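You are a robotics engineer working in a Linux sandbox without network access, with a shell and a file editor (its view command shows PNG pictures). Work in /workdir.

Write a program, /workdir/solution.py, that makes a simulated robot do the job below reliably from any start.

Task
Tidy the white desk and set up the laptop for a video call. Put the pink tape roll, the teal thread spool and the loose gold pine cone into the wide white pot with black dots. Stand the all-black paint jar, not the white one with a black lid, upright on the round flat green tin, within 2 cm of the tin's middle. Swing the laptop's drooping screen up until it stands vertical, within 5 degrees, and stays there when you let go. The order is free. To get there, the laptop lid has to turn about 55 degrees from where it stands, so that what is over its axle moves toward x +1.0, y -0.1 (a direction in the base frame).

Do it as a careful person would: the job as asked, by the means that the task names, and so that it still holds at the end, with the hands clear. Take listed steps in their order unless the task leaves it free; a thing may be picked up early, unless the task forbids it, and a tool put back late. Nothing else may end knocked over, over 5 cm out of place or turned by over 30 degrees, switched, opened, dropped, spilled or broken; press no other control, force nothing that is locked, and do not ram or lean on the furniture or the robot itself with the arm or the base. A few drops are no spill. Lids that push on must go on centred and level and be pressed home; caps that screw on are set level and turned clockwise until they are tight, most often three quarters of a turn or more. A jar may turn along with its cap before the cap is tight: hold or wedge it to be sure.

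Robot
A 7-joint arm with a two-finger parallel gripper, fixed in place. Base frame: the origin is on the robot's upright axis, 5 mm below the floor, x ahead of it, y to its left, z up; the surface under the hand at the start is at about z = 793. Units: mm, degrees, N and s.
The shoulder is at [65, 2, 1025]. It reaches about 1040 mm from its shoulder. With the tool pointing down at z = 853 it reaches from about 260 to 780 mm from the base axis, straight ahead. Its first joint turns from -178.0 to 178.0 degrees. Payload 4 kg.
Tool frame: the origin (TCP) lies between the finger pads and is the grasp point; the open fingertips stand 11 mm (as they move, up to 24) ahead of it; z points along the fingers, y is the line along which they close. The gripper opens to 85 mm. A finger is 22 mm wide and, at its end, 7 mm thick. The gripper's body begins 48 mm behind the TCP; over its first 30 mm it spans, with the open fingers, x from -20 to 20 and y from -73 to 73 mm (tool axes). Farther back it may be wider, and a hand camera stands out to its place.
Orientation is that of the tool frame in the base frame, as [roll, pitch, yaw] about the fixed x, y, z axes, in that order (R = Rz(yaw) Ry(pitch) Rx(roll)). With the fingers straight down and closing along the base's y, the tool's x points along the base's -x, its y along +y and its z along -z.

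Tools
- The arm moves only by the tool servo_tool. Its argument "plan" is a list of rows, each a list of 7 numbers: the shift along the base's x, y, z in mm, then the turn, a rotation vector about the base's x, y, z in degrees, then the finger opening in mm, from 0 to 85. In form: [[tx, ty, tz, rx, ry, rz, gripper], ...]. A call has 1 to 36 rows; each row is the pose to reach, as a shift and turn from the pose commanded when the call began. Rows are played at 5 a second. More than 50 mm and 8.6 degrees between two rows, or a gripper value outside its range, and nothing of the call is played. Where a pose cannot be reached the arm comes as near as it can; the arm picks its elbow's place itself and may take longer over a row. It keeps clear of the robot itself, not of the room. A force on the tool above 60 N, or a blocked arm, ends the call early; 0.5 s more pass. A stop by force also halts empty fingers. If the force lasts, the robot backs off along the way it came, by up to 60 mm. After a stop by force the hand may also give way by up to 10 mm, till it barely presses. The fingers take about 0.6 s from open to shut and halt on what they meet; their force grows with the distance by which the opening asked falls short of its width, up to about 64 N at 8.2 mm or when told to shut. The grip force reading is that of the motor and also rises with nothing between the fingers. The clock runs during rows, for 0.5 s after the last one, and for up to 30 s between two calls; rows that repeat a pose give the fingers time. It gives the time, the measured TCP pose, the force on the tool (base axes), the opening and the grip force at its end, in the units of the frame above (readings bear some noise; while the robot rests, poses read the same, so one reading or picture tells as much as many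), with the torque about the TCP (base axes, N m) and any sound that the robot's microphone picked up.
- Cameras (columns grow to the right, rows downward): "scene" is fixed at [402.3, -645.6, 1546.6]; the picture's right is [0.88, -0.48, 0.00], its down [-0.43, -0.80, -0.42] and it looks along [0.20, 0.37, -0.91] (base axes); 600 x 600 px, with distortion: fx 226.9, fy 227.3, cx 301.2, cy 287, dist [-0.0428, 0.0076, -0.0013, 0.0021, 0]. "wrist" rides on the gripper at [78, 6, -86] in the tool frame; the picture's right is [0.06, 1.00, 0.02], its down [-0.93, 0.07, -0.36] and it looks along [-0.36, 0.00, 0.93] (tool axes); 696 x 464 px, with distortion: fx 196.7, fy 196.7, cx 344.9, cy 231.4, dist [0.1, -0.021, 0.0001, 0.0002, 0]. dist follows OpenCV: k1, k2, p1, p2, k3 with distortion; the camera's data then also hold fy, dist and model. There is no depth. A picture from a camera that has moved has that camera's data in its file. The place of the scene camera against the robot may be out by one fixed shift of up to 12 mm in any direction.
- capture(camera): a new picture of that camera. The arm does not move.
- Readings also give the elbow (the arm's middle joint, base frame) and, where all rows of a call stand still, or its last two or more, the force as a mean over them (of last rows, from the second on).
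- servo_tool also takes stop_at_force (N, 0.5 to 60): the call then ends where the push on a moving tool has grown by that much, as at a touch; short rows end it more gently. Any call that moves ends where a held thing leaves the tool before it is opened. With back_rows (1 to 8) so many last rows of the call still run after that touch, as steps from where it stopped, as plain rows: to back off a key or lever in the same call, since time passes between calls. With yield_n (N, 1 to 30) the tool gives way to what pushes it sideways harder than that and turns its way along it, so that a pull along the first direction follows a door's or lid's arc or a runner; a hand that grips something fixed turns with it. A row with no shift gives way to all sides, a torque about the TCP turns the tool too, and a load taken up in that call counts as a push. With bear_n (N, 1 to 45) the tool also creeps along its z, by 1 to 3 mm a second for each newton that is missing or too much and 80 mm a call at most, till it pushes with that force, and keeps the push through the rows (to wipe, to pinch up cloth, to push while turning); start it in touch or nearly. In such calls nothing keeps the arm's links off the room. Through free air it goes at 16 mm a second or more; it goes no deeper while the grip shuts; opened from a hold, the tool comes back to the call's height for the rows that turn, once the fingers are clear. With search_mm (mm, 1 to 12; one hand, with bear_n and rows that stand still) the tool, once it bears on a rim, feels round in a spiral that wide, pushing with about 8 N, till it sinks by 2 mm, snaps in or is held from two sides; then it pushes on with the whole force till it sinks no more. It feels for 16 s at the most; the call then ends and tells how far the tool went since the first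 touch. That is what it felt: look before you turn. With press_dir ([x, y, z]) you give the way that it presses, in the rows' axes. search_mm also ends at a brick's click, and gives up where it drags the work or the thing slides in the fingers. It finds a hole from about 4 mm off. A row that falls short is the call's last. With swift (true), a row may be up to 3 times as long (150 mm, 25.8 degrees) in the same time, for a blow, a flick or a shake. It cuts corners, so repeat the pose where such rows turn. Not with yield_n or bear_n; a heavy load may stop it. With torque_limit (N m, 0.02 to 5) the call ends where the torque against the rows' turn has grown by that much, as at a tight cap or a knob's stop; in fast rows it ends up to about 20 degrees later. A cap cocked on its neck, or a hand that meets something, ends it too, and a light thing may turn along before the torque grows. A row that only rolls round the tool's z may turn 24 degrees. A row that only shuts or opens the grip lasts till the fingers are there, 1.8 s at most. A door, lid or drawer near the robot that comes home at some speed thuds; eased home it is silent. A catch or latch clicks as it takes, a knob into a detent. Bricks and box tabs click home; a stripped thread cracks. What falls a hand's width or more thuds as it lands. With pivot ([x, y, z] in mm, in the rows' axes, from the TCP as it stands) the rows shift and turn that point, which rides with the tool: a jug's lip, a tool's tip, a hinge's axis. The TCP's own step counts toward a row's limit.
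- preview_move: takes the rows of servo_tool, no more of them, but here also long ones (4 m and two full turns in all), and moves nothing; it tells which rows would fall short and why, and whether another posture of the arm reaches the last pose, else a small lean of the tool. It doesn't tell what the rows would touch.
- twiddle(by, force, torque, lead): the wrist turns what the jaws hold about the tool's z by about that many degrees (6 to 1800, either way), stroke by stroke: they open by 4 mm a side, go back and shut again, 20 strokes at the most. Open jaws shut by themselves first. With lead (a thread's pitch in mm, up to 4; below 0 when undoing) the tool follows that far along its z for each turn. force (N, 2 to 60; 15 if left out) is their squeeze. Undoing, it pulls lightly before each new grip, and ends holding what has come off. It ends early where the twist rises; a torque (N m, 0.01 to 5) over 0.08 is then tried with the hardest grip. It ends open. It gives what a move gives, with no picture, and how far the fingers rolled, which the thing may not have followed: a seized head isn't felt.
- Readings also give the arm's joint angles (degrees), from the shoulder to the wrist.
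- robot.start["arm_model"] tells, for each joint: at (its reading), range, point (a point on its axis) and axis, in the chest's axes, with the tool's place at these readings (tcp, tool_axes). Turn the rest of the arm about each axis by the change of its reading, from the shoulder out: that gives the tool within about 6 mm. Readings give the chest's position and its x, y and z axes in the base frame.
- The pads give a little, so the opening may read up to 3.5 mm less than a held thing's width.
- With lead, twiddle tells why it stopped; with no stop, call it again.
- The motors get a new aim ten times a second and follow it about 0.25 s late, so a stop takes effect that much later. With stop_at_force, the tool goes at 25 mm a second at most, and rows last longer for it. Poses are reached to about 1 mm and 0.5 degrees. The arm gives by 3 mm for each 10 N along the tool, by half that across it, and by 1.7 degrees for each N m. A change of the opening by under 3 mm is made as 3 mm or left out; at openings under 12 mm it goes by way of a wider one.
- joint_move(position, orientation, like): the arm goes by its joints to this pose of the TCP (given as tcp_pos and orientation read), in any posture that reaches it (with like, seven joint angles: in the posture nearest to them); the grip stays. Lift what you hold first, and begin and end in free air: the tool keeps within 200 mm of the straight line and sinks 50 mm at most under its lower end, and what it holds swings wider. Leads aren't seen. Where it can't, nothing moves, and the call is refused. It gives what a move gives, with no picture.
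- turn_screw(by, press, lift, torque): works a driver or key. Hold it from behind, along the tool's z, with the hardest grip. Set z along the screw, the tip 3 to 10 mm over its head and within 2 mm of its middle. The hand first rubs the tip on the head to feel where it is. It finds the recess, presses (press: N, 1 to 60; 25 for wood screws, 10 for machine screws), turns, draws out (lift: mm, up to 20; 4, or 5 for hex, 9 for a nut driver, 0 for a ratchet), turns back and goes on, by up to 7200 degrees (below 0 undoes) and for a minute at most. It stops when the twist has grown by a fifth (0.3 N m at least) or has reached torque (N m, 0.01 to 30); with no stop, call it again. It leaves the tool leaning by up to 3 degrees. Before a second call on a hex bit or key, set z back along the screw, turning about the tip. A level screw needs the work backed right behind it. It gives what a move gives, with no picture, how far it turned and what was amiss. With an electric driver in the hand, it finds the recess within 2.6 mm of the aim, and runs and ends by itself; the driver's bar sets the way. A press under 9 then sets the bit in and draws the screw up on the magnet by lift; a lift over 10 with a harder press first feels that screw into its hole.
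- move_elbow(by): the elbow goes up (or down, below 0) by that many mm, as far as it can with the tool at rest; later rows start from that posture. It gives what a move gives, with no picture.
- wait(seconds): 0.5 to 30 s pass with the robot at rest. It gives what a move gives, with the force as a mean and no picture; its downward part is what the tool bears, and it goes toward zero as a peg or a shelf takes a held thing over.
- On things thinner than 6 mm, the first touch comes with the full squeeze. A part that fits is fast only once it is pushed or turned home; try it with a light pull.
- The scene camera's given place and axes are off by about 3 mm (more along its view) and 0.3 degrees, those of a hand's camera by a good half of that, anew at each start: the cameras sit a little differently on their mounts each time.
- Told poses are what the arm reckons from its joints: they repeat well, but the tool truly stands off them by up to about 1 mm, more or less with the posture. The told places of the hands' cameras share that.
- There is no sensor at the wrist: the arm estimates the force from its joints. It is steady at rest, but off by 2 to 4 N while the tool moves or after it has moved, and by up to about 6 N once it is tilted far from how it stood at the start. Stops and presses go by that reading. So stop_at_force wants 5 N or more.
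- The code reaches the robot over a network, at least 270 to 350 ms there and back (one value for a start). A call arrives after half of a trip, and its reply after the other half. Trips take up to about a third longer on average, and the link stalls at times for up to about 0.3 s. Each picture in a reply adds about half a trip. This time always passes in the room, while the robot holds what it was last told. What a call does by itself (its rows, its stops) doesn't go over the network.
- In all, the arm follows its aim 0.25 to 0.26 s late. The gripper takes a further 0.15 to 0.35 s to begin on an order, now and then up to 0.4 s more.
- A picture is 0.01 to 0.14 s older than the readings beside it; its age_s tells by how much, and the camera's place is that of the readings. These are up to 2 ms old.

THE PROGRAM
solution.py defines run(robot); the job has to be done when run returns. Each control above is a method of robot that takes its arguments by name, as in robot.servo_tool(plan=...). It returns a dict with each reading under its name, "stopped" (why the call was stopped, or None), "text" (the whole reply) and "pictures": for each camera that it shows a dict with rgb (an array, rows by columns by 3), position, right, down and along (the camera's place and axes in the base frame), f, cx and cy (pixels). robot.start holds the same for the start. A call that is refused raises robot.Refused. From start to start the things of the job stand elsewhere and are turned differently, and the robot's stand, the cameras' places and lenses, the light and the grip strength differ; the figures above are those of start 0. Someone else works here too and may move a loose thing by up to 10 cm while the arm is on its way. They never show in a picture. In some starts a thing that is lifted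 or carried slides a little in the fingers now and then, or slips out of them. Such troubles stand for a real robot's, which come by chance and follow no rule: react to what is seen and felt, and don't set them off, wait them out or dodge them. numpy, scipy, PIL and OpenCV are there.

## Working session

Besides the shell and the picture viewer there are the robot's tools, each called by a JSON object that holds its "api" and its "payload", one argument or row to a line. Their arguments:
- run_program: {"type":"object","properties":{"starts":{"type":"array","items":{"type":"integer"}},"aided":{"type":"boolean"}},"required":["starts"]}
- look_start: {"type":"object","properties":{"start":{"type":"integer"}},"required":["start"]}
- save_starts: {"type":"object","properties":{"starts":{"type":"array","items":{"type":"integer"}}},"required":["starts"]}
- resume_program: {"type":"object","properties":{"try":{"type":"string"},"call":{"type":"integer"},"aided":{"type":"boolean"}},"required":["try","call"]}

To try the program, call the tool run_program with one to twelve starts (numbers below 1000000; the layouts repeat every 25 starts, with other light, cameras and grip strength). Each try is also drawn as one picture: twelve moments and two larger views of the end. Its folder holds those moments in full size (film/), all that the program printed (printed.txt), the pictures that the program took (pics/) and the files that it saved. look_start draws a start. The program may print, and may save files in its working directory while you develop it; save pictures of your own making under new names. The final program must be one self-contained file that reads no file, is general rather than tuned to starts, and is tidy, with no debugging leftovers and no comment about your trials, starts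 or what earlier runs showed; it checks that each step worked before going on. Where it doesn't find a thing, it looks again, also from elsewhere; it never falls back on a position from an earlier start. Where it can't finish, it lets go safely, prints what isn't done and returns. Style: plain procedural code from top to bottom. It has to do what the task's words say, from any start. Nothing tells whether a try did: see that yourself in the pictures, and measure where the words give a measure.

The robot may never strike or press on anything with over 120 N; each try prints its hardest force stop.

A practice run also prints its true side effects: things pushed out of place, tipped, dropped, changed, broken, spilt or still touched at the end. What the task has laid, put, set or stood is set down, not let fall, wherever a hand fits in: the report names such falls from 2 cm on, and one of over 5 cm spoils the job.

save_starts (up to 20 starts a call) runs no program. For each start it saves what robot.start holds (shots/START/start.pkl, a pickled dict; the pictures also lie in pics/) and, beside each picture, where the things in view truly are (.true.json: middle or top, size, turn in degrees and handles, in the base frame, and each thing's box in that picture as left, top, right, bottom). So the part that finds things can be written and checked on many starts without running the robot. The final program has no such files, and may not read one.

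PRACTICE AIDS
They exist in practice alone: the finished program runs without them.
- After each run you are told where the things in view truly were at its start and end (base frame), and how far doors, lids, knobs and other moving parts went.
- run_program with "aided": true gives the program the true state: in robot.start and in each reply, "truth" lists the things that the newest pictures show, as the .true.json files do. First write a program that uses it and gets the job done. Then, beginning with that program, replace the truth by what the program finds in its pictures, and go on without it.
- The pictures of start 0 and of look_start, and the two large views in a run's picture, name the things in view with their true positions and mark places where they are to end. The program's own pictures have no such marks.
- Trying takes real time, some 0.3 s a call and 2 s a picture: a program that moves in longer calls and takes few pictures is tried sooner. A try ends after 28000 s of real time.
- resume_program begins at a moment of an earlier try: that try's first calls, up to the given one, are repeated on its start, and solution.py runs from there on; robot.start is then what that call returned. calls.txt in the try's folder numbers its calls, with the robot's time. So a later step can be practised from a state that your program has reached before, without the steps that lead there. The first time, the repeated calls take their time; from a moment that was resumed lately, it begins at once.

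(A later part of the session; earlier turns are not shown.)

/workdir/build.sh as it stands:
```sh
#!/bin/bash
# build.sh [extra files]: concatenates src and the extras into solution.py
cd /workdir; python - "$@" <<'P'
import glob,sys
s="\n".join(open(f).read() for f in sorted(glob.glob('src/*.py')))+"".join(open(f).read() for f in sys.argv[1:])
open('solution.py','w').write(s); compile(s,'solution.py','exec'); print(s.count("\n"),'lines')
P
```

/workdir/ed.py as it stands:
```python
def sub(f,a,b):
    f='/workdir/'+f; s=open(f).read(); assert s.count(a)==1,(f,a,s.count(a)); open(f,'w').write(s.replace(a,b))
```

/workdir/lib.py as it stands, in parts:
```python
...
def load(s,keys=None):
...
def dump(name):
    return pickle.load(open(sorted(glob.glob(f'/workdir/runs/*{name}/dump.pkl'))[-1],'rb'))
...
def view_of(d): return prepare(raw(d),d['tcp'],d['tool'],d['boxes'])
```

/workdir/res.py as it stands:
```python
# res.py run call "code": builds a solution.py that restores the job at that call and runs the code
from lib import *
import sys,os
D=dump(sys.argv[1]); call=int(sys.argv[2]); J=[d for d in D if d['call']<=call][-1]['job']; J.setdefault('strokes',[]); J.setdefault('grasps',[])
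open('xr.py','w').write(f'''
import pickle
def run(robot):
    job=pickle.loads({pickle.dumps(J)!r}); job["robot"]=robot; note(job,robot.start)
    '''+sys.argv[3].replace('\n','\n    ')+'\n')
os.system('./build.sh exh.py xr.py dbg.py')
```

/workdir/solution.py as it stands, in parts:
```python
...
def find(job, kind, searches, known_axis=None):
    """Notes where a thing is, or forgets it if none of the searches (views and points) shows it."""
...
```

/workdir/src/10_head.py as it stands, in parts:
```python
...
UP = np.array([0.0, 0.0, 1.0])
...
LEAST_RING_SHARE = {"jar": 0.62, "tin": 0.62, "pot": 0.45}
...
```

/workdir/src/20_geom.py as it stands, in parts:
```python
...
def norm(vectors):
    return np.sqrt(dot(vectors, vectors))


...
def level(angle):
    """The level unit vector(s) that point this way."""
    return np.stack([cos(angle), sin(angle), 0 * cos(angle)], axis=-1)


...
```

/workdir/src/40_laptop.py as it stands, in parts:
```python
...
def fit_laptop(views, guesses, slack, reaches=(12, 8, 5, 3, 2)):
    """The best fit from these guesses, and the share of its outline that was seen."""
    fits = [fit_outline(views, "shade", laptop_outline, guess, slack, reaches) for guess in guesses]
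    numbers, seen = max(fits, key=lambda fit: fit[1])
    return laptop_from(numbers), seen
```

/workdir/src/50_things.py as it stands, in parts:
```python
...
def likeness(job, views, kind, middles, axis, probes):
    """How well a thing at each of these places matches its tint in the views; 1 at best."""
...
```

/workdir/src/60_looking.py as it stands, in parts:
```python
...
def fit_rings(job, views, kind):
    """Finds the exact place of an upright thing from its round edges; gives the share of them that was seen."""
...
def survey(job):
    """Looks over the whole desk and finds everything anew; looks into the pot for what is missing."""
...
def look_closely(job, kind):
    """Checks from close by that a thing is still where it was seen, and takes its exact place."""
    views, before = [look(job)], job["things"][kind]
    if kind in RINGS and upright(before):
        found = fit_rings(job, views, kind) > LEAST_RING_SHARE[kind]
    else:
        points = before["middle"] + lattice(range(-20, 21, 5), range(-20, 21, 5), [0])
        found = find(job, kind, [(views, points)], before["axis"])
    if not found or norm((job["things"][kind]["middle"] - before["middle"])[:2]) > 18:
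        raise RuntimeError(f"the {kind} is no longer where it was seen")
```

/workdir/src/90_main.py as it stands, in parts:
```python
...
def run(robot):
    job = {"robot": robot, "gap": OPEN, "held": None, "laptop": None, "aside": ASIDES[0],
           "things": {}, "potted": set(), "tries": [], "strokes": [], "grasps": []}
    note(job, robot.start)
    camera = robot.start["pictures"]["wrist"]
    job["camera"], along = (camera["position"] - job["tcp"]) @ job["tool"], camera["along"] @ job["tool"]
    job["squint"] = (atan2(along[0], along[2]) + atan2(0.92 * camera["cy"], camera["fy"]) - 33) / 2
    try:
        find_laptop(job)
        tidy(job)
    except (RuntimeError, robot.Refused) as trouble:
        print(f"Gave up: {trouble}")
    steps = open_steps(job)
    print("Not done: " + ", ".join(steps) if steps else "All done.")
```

View /workdir/v/a.png

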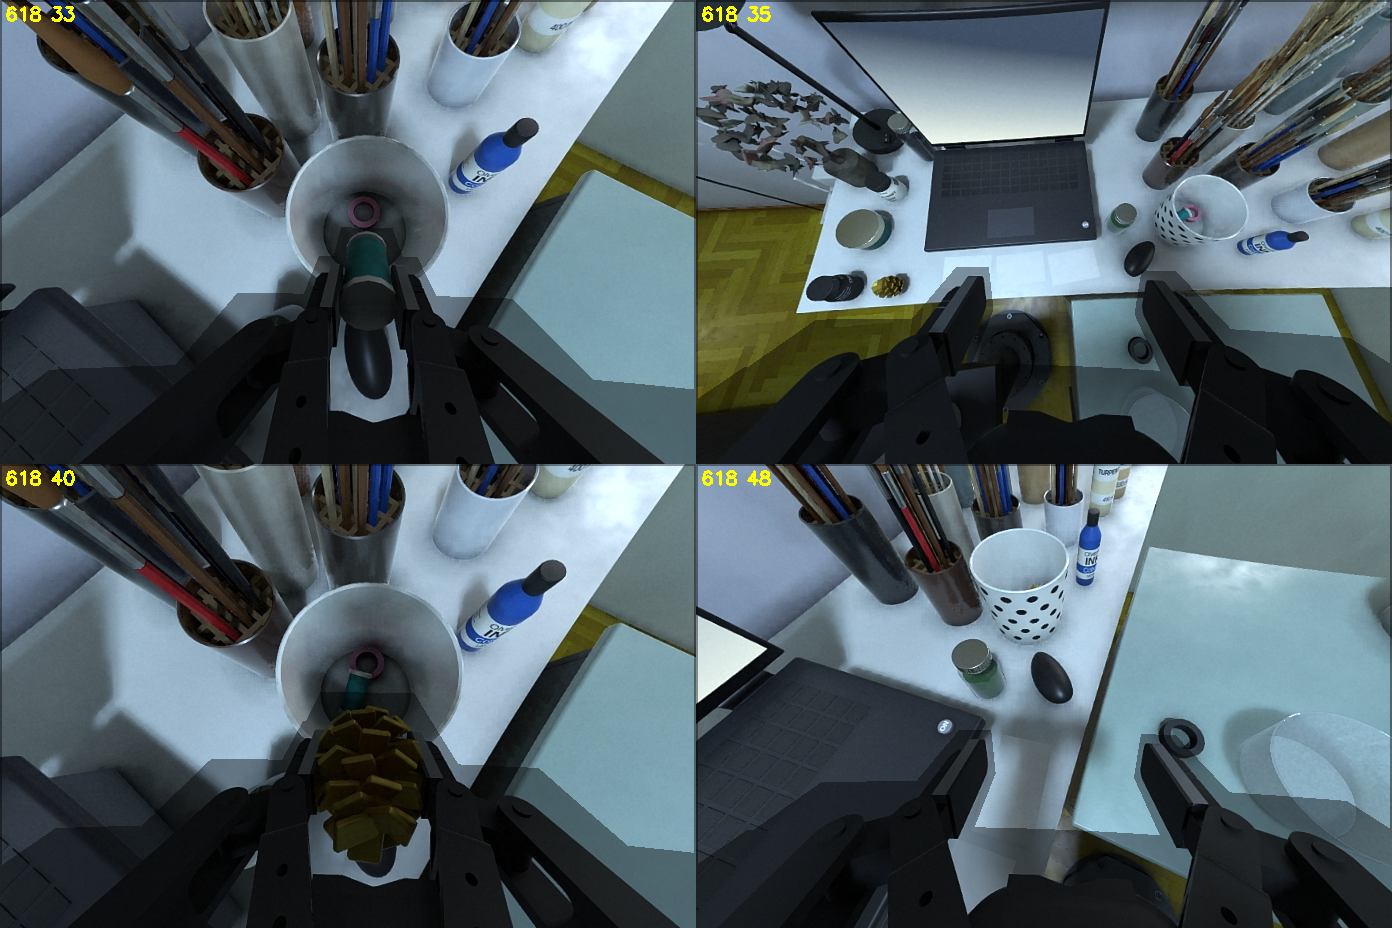

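```bash
cd /workdir && ./build.sh && cat > t43.py <<'P'
# would look_closely notice a pot, tin or jar that is not where it was thought to be?
from lib import *
from multiprocessing import Pool
def one(f):
    D=pickle.load(open(f,'rb')); out=[]; rng=np.random.default_rng(len(D)); done=set()
    for d in D[::-1]:
        if 'look_closely' not in d['who']: continue
        kind=('jar' if 'pick_up' in d['who'] else 'tin') if 'stand_jar_on_tin' in d['who'] else (None if 'pick_up' in d['who'] else 'pot')
        if not kind or kind in done: continue
        done.add(kind); J=d['job']; V=[view_of(d)]; t0=J['things'][kind]; s0=fit_rings(J,V,kind); true=J['things'][kind]['middle']
        out.append((kind,0,s0,True,0))
        for r in (12,20,28,40,55,70,85,100):
            prior=true+r*level(rng.uniform(0,360)); J['things'][kind]=dict(t0,middle=prior); s=fit_rings(J,V,kind); m=J['things'][kind]['middle']
            out.append((kind,r,s,s>LEAST_RING_SHARE[kind] and norm((m-prior)[:2])<=18,norm((m-true)[:2])))
    return out
R=sum(Pool(2).map(one,sorted(glob.glob('runs/069_*/dump.pkl')+glob.glob('runs/071_*/dump.pkl'))),[])
for kind in ('pot','tin','jar'):
    print(kind,'least true share %.2f'%min(x[2] for x in R if x[0]==kind and x[1]==0))
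    for r in (12,20,28,40,55,70,85,100):
        L=[x for x in R if x[:2]==(kind,r)]
        print('  off',r,'accepted',sum(x[3] for x in L),'/',len(L),'wrongly',[(round(x[2],2),round(x[4])) for x in L if x[3] and x[4]>5],'best false share %.2f'%max([x[2] for x in L if x[4]>5] or [0]))
P
time python t43.py
```

```text
1202 lines
pot least true share 0.68
  off 12 accepted 24 / 24 wrongly [(np.float64(0.66), 5)] best false share 0.66
  off 20 accepted 14 / 24 wrongly [(np.float64(0.55), 14), (np.float64(0.51), 9), (np.float64(0.47), 11), (np.float64(0.47), 24), (np.float64(0.55), 29), (np.float64(0.45), 9), (np.float64(0.52), 8), (np.float64(0.51), 15), (np.float64(0.51), 20), (np.float64(0.5), 10), (np.float64(0.49), 16), (np.float64(0.46), 9)] best false share 0.55
  off 28 accepted 8 / 24 wrongly [(np.float64(0.48), 22), (np.float64(0.52), 35), (np.float64(0.56), 29), (np.float64(0.46), 29), (np.float64(0.51), 22), (np.float64(0.51), 29), (np.float64(0.47), 26), (np.float64(0.53), 35)] best false share 0.56
  off 40 accepted 6 / 24 wrongly [(np.float64(0.5), 47), (np.float64(0.45), 36), (np.float64(0.47), 37), (np.float64(0.5), 34), (np.float64(0.48), 30), (np.float64(0.53), 38)] best false share 0.53
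  off 55 accepted 3 / 24 wrongly [(np.float64(0.52), 62), (np.float64(0.46), 65), (np.float64(0.52), 53)] best false share 0.53
  off 70 accepted 5 / 24 wrongly [(np.float64(0.47), 75), (np.float64(0.58), 72), (np.float64(0.48), 68), (np.float64(0.46), 75), (np.float64(0.46), 66)] best false share 0.58
  off 85 accepted 3 / 24 wrongly [(np.float64(0.48), 84), (np.float64(0.47), 84), (np.float64(0.46), 85)] best false share 0.48
  off 100 accepted 0 / 24 wrongly [] best false share 0.41
tin least true share 0.70
  off 12 accepted 23 / 23 wrongly [] best false share 0.00
  off 20 accepted 1 / 23 wrongly [] best false share 0.52
  off 28 accepted 0 / 23 wrongly [] best false share 0.36
  off 40 accepted 1 / 23 wrongly [(np.float64(0.7), 32)] best false share 0.70
  off 55 accepted 1 / 23 wrongly [(np.float64(0.67), 44)] best false share 0.67
  off 70 accepted 2 / 23 wrongly [(np.float64(0.7), 63), (np.float64(0.7), 60)] best false share 0.70
  off 85 accepted 0 / 23 wrongly [] best false share 0.50
  off 100 accepted 0 / 23 wrongly [] best false share 0.33
jar least true share 0.81
  off 12 accepted 23 / 24 wrongly [] best false share 0.50
  off 20 accepted 2 / 24 wrongly [(np.float64(0.62), 12), (np.float64(0.71), 20)] best false share 0.71
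  off 28 accepted 0 / 24 wrongly [] best false share 0.52
  off 40 accepted 0 / 24 wrongly [] best false share 0.48
  off 55 accepted 0 / 24 wrongly [] best false share 0.52
  off 70 accepted 0 / 24 wrongly [] best false share 0.48
  off 85 accepted 0 / 24 wrongly [] best false share 0.53
  off 100 accepted 0 / 24 wrongly [] best false share 0.56
real	0m22.318s
user	0m42.438s
sys	0m0.925s
```

```bash
cd /workdir && for k in pot tin jar; do echo "$k close: $(grep -H "^rings $k \[[0-9]*\] " runs/0[2-7]*/log.txt | sed -E 's/runs\/([0-9]+)_start([0-9]+)\/log.txt:rings [a-z]+ \[[0-9]+\] ([0-9.]+).*/\3:\1.\2/' | sort -n | grep -v '^0.00' | head -14 | tr '\n' ' ')"; echo "$k survey: $(grep -H "^rings $k \[[0-9]*, " runs/0[5-7]*/log.txt | sed -E 's/runs\/([0-9]+)_start([0-9]+)\/log.txt:rings [a-z]+ \[[0-9, ]+\] ([0-9.]+).*/\3:\1.\2/' | sort -n | head -14 | tr '\n' ' ')"; done
python - <<'P'
s=open('/workdir/t43.py').read()
s=s.replace("out.append((kind,0,s0,True,0))","lk=lambda m:float(likeness(J,V,kind,m[None],UP,35)[0]); out.append((kind,0,s0,True,0,lk(true)))")
s=s.replace("norm((m-true)[:2])))","norm((m-true)[:2]),lk(m)))").replace("for r in (12,20,28,40,55,70,85,100):\n            prior","for r in (12,20,28,40,55,70,85,100)*3:\n            prior")
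s=s[:s.index("for kind in ('pot'")]+'''
for kind in ('pot','tin','jar'):
    T=[x for x in R if x[:2]==(kind,0)]; F=[x for x in R if x[0]==kind and x[3] and x[4]>6 and x[2]>.6]
    print(kind,'true likeness',np.round(sorted(x[5] for x in T)[:6],2).tolist(),'false',[(round(float(x[2]),2),round(x[4]),round(x[5],2)) for x in F])
'''
open('/workdir/t44.py','w').write(s.replace("runs/069_*","runs/0[56][149]_*"))
P
time python t44.py
```

```text
pot close: 0.40:028.211 0.40:028.228 0.41:028.228 0.46:028.228 0.47:028.211 0.54:028.211 0.68:069.503 0.69:029.255 0.69:069.508 0.70:030.254 0.71:054.415 0.71:054.417 0.71:069.503 0.71:069.508 
pot survey: 0.53:054.407 0.54:071.607 0.56:071.607 0.61:054.407 0.61:069.505 0.62:054.407 0.64:054.407 0.65:054.407 0.66:054.407 0.66:054.407 0.66:054.407 0.66:054.407 0.66:054.407 0.66:069.511 
tin close: 0.67:028.228 0.70:069.505 0.75:071.623 0.76:054.422 0.77:069.503 0.78:028.211 0.78:071.612 0.80:051.305 0.81:069.524 0.84:065.417 0.84:071.606 0.85:030.252 0.85:030.253 0.85:071.607 
tin survey: 0.62:054.406 0.64:054.406 0.64:054.422 0.65:069.503 0.66:054.406 0.66:069.505 0.67:054.406 0.68:054.406 0.68:054.406 0.68:054.415 0.69:051.308 0.69:054.406 0.70:069.511 0.70:071.607 
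jar close: 0.23:028.211 0.25:028.211 0.31:028.211 0.56:028.228 0.65:028.211 0.79:071.615 0.81:071.622 0.85:030.254 0.85:069.505 0.88:051.305 0.88:054.414 0.88:069.508 0.88:069.508 0.88:071.612 
jar survey: 0.41:051.305 0.42:051.305 0.43:051.305 0.54:065.417 0.62:051.308 0.65:071.613 0.66:051.305 0.66:054.422 0.66:071.613 0.67:051.254 0.67:051.305 0.67:054.415 0.67:054.415 0.68:051.305 
pot true likeness [-0.37, -0.37, -0.35, -0.25, -0.23, -0.2] false []
tin true likeness [0.3, 0.33, 0.36, 0.41, 0.42, 0.47] false [(0.64, 95, -0.19), (0.68, 24, 0.03), (0.63, 28, 0.27), (0.67, 37, -0.03), (0.64, 38, -0.19), (0.64, 78, -0.41), (0.68, 40, 0.04), (0.64, 84, -0.32), (0.7, 32, -0.41), (0.63, 33, 0.08), (0.64, 19, 0.04), (0.8, 32, -0.42), (0.7, 63, -0.52), (0.67, 27, 0.29), (0.64, 89, -0.09), (0.7, 60, -0.55), (0.71, 37, -0.2), (0.7, 31, -0.29), (0.82, 27, -0.15), (0.65, 91, -0.08), (0.75, 89, -0.11), (0.69, 45, -0.23), (0.67, 44, 0.19), (0.75, 35, 0.26), (0.73, 79, -0.22), (0.63, 32, -0.07), (0.64, 76, -0.32)]
jar true likeness [0.15, 0.2, 0.21, 0.23, 0.23, 0.24] false [(0.83, 22, 0.43), (0.85, 22, 0.43), (0.9, 22, 0.43), (0.88, 22, 0.43), (0.88, 22, 0.43), (0.88, 22, 0.43), (0.73, 23, 0.26), (0.75, 23, 0.26), (0.71, 12, 0.44), (0.62, 16, 0.5), (0.65, 20, 0.33), (0.67, 14, 0.35), (0.64, 84, -0.18), (0.67, 20, 0.23), (0.65, 11, 0.35)]
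real	1m10.117s
user	2m15.757s
sys	0m1.527s
```

```bash
cd /workdir && rm -rf src_v4 && cp -r src src_v4 && python - <<'P'
from ed import sub
F='src/60_looking.py'
sub(F,'''    """Checks from close by that a thing is still where it was seen, and takes its exact place."""
''','''    """Checks from close by that a thing is still where it was seen, and takes its exact place.

    Less is asked of a thing that was missed before and then found again by a survey."""
''')
sub(F,'''        found = fit_rings(job, views, kind) > LEAST_RING_SHARE[kind]
''','''        seen = fit_rings(job, views, kind)
        tinted = kind != "tin" or likeness(job, views, kind, job["things"][kind]["middle"][None], UP, 35)[0] > 0.15
        found = seen > LEAST_RING_SHARE[kind] and (kind in job["missed"] or (seen > 0.63 and tinted))
''')
sub(F,'''        raise RuntimeError(f"the {kind} is no longer where it was seen")''','''        job["missed"].add(kind)
        raise RuntimeError(f"the {kind} is no longer where it was seen")''')
sub('src/90_main.py','''"potted": set(), ''','''"potted": set(), "missed": set(), ''')
sub('res.py',"J.setdefault('grasps',[])","J.setdefault('grasps',[]); J.setdefault('missed',set())")
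P
cat > t45.py <<'P'
from lib import *
import lib
from multiprocessing import Pool
def one(f):
    D=pickle.load(open(f,'rb')); out=[]; rng=np.random.default_rng(len(D)+1); done=set()
    for d in D[::-1]:
        if 'look_closely' not in d['who']: continue
        kind=('jar' if 'pick_up' in d['who'] else 'tin') if 'stand_jar_on_tin' in d['who'] else (None if 'pick_up' in d['who'] else 'pot')
        if not kind or kind in done: continue
        done.add(kind); J=d['job']; V=view_of(d); lib.look=lambda job:V; t0=J['things'][kind]; fit_rings(J,[V],kind); true=J['things'][kind]['middle']
        for r in (0,20,28,40,55,70,85,100):
            J['missed']=set(); J['things'][kind]=dict(t0,middle=true+r*level(rng.uniform(0,360))) if r else t0
            try: look_closely(J,kind); ok=True
            except RuntimeError: ok=False
            out.append((kind,r,ok,norm((J['things'][kind]['middle']-true)[:2])))
    return out
R=sum(Pool(2).map(one,sorted(glob.glob('runs/069_*/dump.pkl')+glob.glob('runs/071_*/dump.pkl'))),[])
for kind in ('pot','tin','jar'):
    T=[x for x in R if x[:2]==(kind,0)]; F=[x for x in R if x[0]==kind and x[1]]
    print(kind,'unmoved accepted',sum(x[2] for x in T),'/',len(T),' moved, wrongly accepted',[(x[1],round(x[3])) for x in F if x[2] and x[3]>6],'/',len(F))
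P
python t45.py; ./build.sh; awk 'length>120' solution.py; python -m pyflakes solution.py 2>&1 | head; grep -n "open(\|import \|truth\|pickle" solution.py; grep -n "look_closely\|travel<pick_up" runs/071_start612/log.txt | cut -c1-70
```

```text
pot unmoved accepted 24 / 24  moved, wrongly accepted [] / 168
tin unmoved accepted 23 / 23  moved, wrongly accepted [(40, 35)] / 161
jar unmoved accepted 24 / 24  moved, wrongly accepted [(20, 11)] / 168
1207 lines
python3.13: No module named pyflakes
11:import cv2
12:import numpy as np
13:from scipy.spatial.transform import Rotation
95:   85 s travel<pick_up<put_in_pot t276 [516, 232, 1006] [0, 0, 2] 8
145:   117 s travel<pick_up<put_in_pot t367 [340, 243, 1007] [1, 0, 0]
194:   149 s travel<pick_up<put_in_pot t455 [434, 242, 1008] [1, 0, 1]
249:   186 s travel<pick_up<stand_jar_on_tin t556 [384, 343, 1007] [2,
```

```bash
cd /workdir && python res.py 071_start612 116 "survey(job)
job['things']['pot']['middle']=job['things']['pot']['middle']+[-30,45,0]
attempt(job,'spool'); survey(job); print(where(job,'spool'))
job['things']['tin']['middle']=job['things']['tin']['middle']+[-20,-55,0]
attempt(job,'jar'); survey(job); jar_truth(job,'back')
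tidy(job); print(open_steps(job))"
```

```text
1378 lines
```

{"api": "resume_program", "payload": {
  "try": "071_start612",
  "call": 116,
  "aided": true
}}

```text
start 612: the program ran to its end; ended at 827 s after 172 calls; force stops 0; side effects: none; picture: runs/072_start612/film.png
truly, at the start (base frame, mm): paper tape roll middle [514.0, 231.0, 787.0], turned 133.0 degrees; polka dot pot middle [545.0, -563.0, 845.0], turned -89.0 degrees; thread spool middle [337.0, 244.0, 809.0], turned -118.0 degrees; pine cone middle [431.0, 240.0, 813.0], turned -161.0 degrees; chalk paint pot middle [383.0, 344.0, 818.0], turned 119.0 degrees; wax tin middle [509.0, 338.0, 803.0], turned -88.0 degrees; laptop lid middle [645.0, -112.0, 960.0], turned to 35.0 degrees (shut 0.0, open 125.0); chalk paint pot middle [630.0, 254.0, 818.0], turned -86.0 degrees; pine cone topiary middle [662.0, 387.0, 914.0], turned -86.0 degrees; note slip middle [401.0, 7.0, 780.0], its own corners [[354.0, 69.0, 780.0], [364.0, -61.0, 780.0], [448.0, -55.0, 780.0], [438.0, 75.0, 780.0]], 100% lying open
truly, at the end (base frame, mm): paper tape roll middle [564.0, -597.0, 793.0], turned -54.0 degrees; polka dot pot middle [545.0, -563.0, 845.0], turned -89.0 degrees; thread spool middle [575.0, -591.0, 830.0], turned -6.0 degrees; pine cone middle [537.0, -549.0, 826.0], turned 88.0 degrees; chalk paint pot middle [511.0, 337.0, 866.0], turned -136.0 degrees; wax tin middle [510.0, 338.0, 803.0], turned -88.0 degrees; laptop lid middle [753.0, -111.0, 1020.0], turned to 87.4 degrees (shut 0.0, open 125.0); note slip middle [401.0, 7.0, 780.0], its own corners [[354.0, 69.0, 780.0], [364.0, -61.0, 780.0], [448.0, -55.0, 780.0], [438.0, 75.0, 780.0]], 100%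 lying open; note slip middle [412.0, -138.0, 780.0], its own corners [[362.0, -80.0, 780.0], [380.0, -209.0, 780.0], [463.0, -196.0, 780.0], [444.0, -68.0, 780.0]], 100% lying open; laptop middle [618.0, -113.0, 865.0], turned -89.0 degrees
truly, parts that move: laptop lid turns from 0 (shut) to 125 (open) degrees: 35 at the start, 35 to 87.4 on the way, 87.4 at the end; laptop power key slides from 0 (shut) to 3 (open) mm: -0 at the start, -0 to -0 on the way, -0 at the end; arm lamp switch turns from -9 (shut) to 9 (open) degrees: -9 at the start, -9 to -9 on the way, -9 at the end
Trouble with the spool: the pot is no longer where it was seen
spool true (array([-426,  359,   27]), 0) seen ([-425, 362, 29], 0, 1, 0.41)
Trouble with the jar: the tin is no longer where it was seen
back jar [-381  459   36] tilt 0 tin [-253  453   21] seen (array([-379,  459,   39]), 0, 1, 0.8) call 73
[]
 ['screen', 'tape', 'spool', 'jar', 'spool', 'cone', 'jar']
```

```bash
cd /workdir && ./build.sh && python - <<'P'
import ast,re,builtins
s=open('solution.py').read(); t=ast.parse(s)
loads={n.id for n in ast.walk(t) if isinstance(n,ast.Name) and isinstance(n.ctx,ast.Load)}
top=set()
for n in t.body:
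    if isinstance(n,ast.FunctionDef): top.add(n.name)
    elif isinstance(n,ast.Assign): top|={m.id for x in n.targets for m in ast.walk(x) if isinstance(m,ast.Name)}
print('unused top-level',top-loads)
for f in [n for n in t.body if isinstance(n,ast.FunctionDef)]:
    st={n.id for n in ast.walk(f) if isinstance(n,ast.Name) and isinstance(n.ctx,ast.Store)}|{a.arg for a in ast.walk(f) if isinstance(a,ast.arg)}|{n.name for n in ast.walk(f) if isinstance(n,ast.ExceptHandler) and n.name}|{n.name for n in ast.walk(f) if isinstance(n,ast.FunctionDef) and n is not f}
    ld={n.id for n in ast.walk(f) if isinstance(n,ast.Name) and isinstance(n.ctx,ast.Load)}
    u={x for x in st-ld if not x.startswith('_')}; und=ld-st-top-set(dir(builtins))-{'cv2','np','Rotation'}; sh=st&top
    if u or und or sh: print(f.name,'unused',u,'undefined',und,'shadows',sh)
print([l for l in s.split('\n') if re.search(r'print\(|trial|\bstarts?\b.*#|#.*\bstarts?\b|debug',l)])
P
sed -n '/^# -* choosing/,/^def plan_pot/p' solution.py
```

```text
1207 lines
unused top-level {'run'}
laptop_outline unused set() undefined set() shadows {'travel'}
pass_cylinder unused set() undefined set() shadows {'travel'}
lever_pitch unused set() undefined set() shadows {'clearance'}
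lever_from_front unused set() undefined set() shadows {'clearance'}
['            np.concatenate([np.sum((project(view, outline(guess + trial * slack, view["eye"])[0]) - pixels)', '            for trial in np.vstack([shift, shift + 1e-3 * np.eye(len(guess))])])', '        print(f"Trouble with the {step}: {trouble}")', '        print(f"Gave up: {trouble}")', '    print("Not done: " + ", ".join(steps) if steps else "All done.")']
# ---------------------------------------------------------------- choosing the hand's pose

def hand_points(job, gap):
    """Points on the outside of fingers, wrist and camera, in the tool frame."""
    tips = fingertips(gap)
    x, side, z = lattice([-1, 0, 1], [-1, 1], np.arange(tips, -95, -4)).T
    width = np.interp(z, [-95, -72, tips - 55, tips - 37, tips],
                      [45, 64 + gap / 9, gap / 2 + 33, gap / 2 + 15, gap / 2 + 7])
    fingers = np.column_stack([x * np.where(z > tips - 37, 11, 14), side * width, z])
    angle, z = lattice(range(0, 360, 20), range(-80, -200, -20)).T
    camera = job["camera"] + lattice([-16, 3, 22], [-16, 0, 16], [4, -32])
    return np.vstack([fingers, 42 * level(angle) + z[:, None] * UP, camera])


def clearance(job, points, without):
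    """The least distance from these points to the known things and the laptop; its base counts if they go below it."""
    laptop, length, half_width = job["laptop"], BASE[1] * job["scale"], BASE[2] * job["scale"]
    local = (points - laptop["hinge"]) @ laptop["axes"].T
    distances, plates = [norm(local - np.multiply(POWER_KEY, job["scale"])) - 22], [(laptop["angle"], 5)]
    if local[:, 2].min() < BASE[4]:
        plates.append((0, HINGE_HEIGHT))
    for angle, under in plates:
        turned = local @ turn([0, 1, 0], angle)
        outside = norm(turned - np.clip(turned, [-length, -half_width, -under], [0, half_width, 0]))
        distances.append(np.where(outside > 0, outside, -np.inf))
    for kind, thing in job["things"].items():
        if kind not in without:
            height, radius = size(job, kind)
            along = (points - thing["middle"]) @ thing["axis"]
            across = norm(points - thing["middle"] - along[:, None] * thing["axis"])
            distances.append(np.maximum(across - radius - 2, np.abs(along) - height / 2))
    return np.min(distances)


def clutter(job, points):
    """The share of these points through which no view sees the bare desk."""
    bare = [sample(view["tints"]["desk"], project(view, points)) for view in job["views"].values()]
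    return 1 - np.max(bare, axis=0).mean()


def choose_hand(job, point, gap, choices, without):
    """Of these headings and tilts, the one that is clearest of things and of the crowded back of the desk.

    Poses that were tried before cost more. Gives the cost and the tool axes."""
    best, body = (np.inf, None), hand_points(job, gap)
    for heading, tilt in choices:
        tool = hand(heading, tilt)
        points, retreat = point + body @ tool.T, tool[:, 2] / tool[2, 2]
        room = clearance(job, np.vstack([points + rise * retreat for rise in (0, 40, 80, 120)]), without)
        if room > -6 and reachable(point, tool) and reachable(point + 120 * retreat, tool, spare=0):
            tried = sum(norm(point - place) < 25 and np.sum(tool * other) > 2.8 for place, other in job["grasps"])
            cost = (max(0, 22 - room) ** 2 / 4
                    + 40 * clutter(job, points[body[:, 2] > -30]) + 40 * tried
                    + 0.2 * max(0, np.max((points - on_desk(job, [-230, 0, 0])) @ job["home"]["axes"][0]))
                    + 0.03 * abs(wrap(heading - bearing(point))) + np.interp(abs(tilt), [0, 15, 45], [0, 15, 27]))
            best = min(best, (cost, tool), key=lambda choice: choice[0])
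    return best


def ways_to_take(job, kind):
    """How high over the ground the fingertips stay, and the widths to grip, each with its headings and tilts.

    A jar that lies is taken aslant, so that a quarter turn of the hand stands it up."""
    thing, (height, radius) = job["things"][kind], size(job, kind)
    along, tilts = heading_of(thing["axis"]), [0, 15, 30, 45]
    if kind == "jar":
        if not upright(thing):
            return radius - 16, [(2 * radius, [*lattice([along + 180], [45, 60]), *lattice([along], [-40, -30, -15])])]
        goal = job["things"]["tin"]["middle"] + UP * height
        tilts = [tilt for tilt in tilts[:3] if reachable(goal, hand(bearing(goal), tilt), spare=45)]
    if upright(thing):
        tips = {"tape": 3, "spool": height - 26, "cone": 10, "jar": height - 50}[kind]
        return tips, [(2 * radius, lattice(range(0, 360, 10), tilts))]
    return max(radius - 13, 3), [(2 * radius, lattice([along, along + 180], tilts)),
                                 (height, lattice([along - 90, along + 90], tilts))]


def plan_grasp(job, kind):
    """The best way to take a thing.

    Its hang is the height of the TCP over the thing's foot, its spread how far the thing stands out sideways."""
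    thing, (height, radius) = job["things"][kind], size(job, kind)
    rise, spread = (height / 2, radius) if upright(thing) else (radius, max(height / 2, radius))
    (tips, ways), grasps = ways_to_take(job, kind), []
    for width, choices in ways:
        hang, gap = tips + fingertips(width), min(width + (24 if kind == "cone" else 20), OPEN)
        point = thing["middle"] + UP * (hang - rise)
        cost, tool = choose_hand(job, point, gap, choices, [kind])
        grasps.append({"kind": kind, "cost": cost + 25 * len(grasps), "point": point, "tool": tool,
                       "width": width, "gap": gap, "hang": hang, "spread": spread})
    return min(grasps, key=lambda grasp: grasp["cost"])


def plan_pot(job, blocked):
```

```bash
cd /workdir && python - <<'P'
import re
from ed import sub
def rename(f,func,a,b):
    s=open(f).read(); i=s.index('def %s('%func); j=s.find('\n\n\ndef ',i); j=len(s) if j<0 else j
    assert not re.search(r'\b%s\b'%b,s[i:j]),(func,b)
    open(f,'w').write(s[:i]+re.sub(r'\b%s\b'%a,b,s[i:j])+s[j:])
rename('src/40_laptop.py','laptop_outline','travel','part')
rename('src/50_things.py','pass_cylinder','travel','part')
rename('src/70_lid.py','lever_pitch','clearance','room')
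rename('src/70_lid.py','lever_from_front','clearance','headroom')
rename('src/30_pictures.py','fit_outline','trial','nudged')
sub('src/80_handling.py','''    """The least distance from these points to the known things and the laptop; its base counts if they go below it."""
''','''    """The least distance from these points to the known things, the laptop's lid and its power key.

    The laptop's base counts too, unless all the points stay above it."""
''')
P
./build.sh && awk 'length>120' solution.py; tail -3 solution.py; md5sum solution.py
```

```text
1209 lines
        print(f"Gave up: {trouble}")
    steps = open_steps(job)
    print("Not done: " + ", ".join(steps) if steps else "All done.")
9300729919e071eda2836fa51de489c9  solution.py
```

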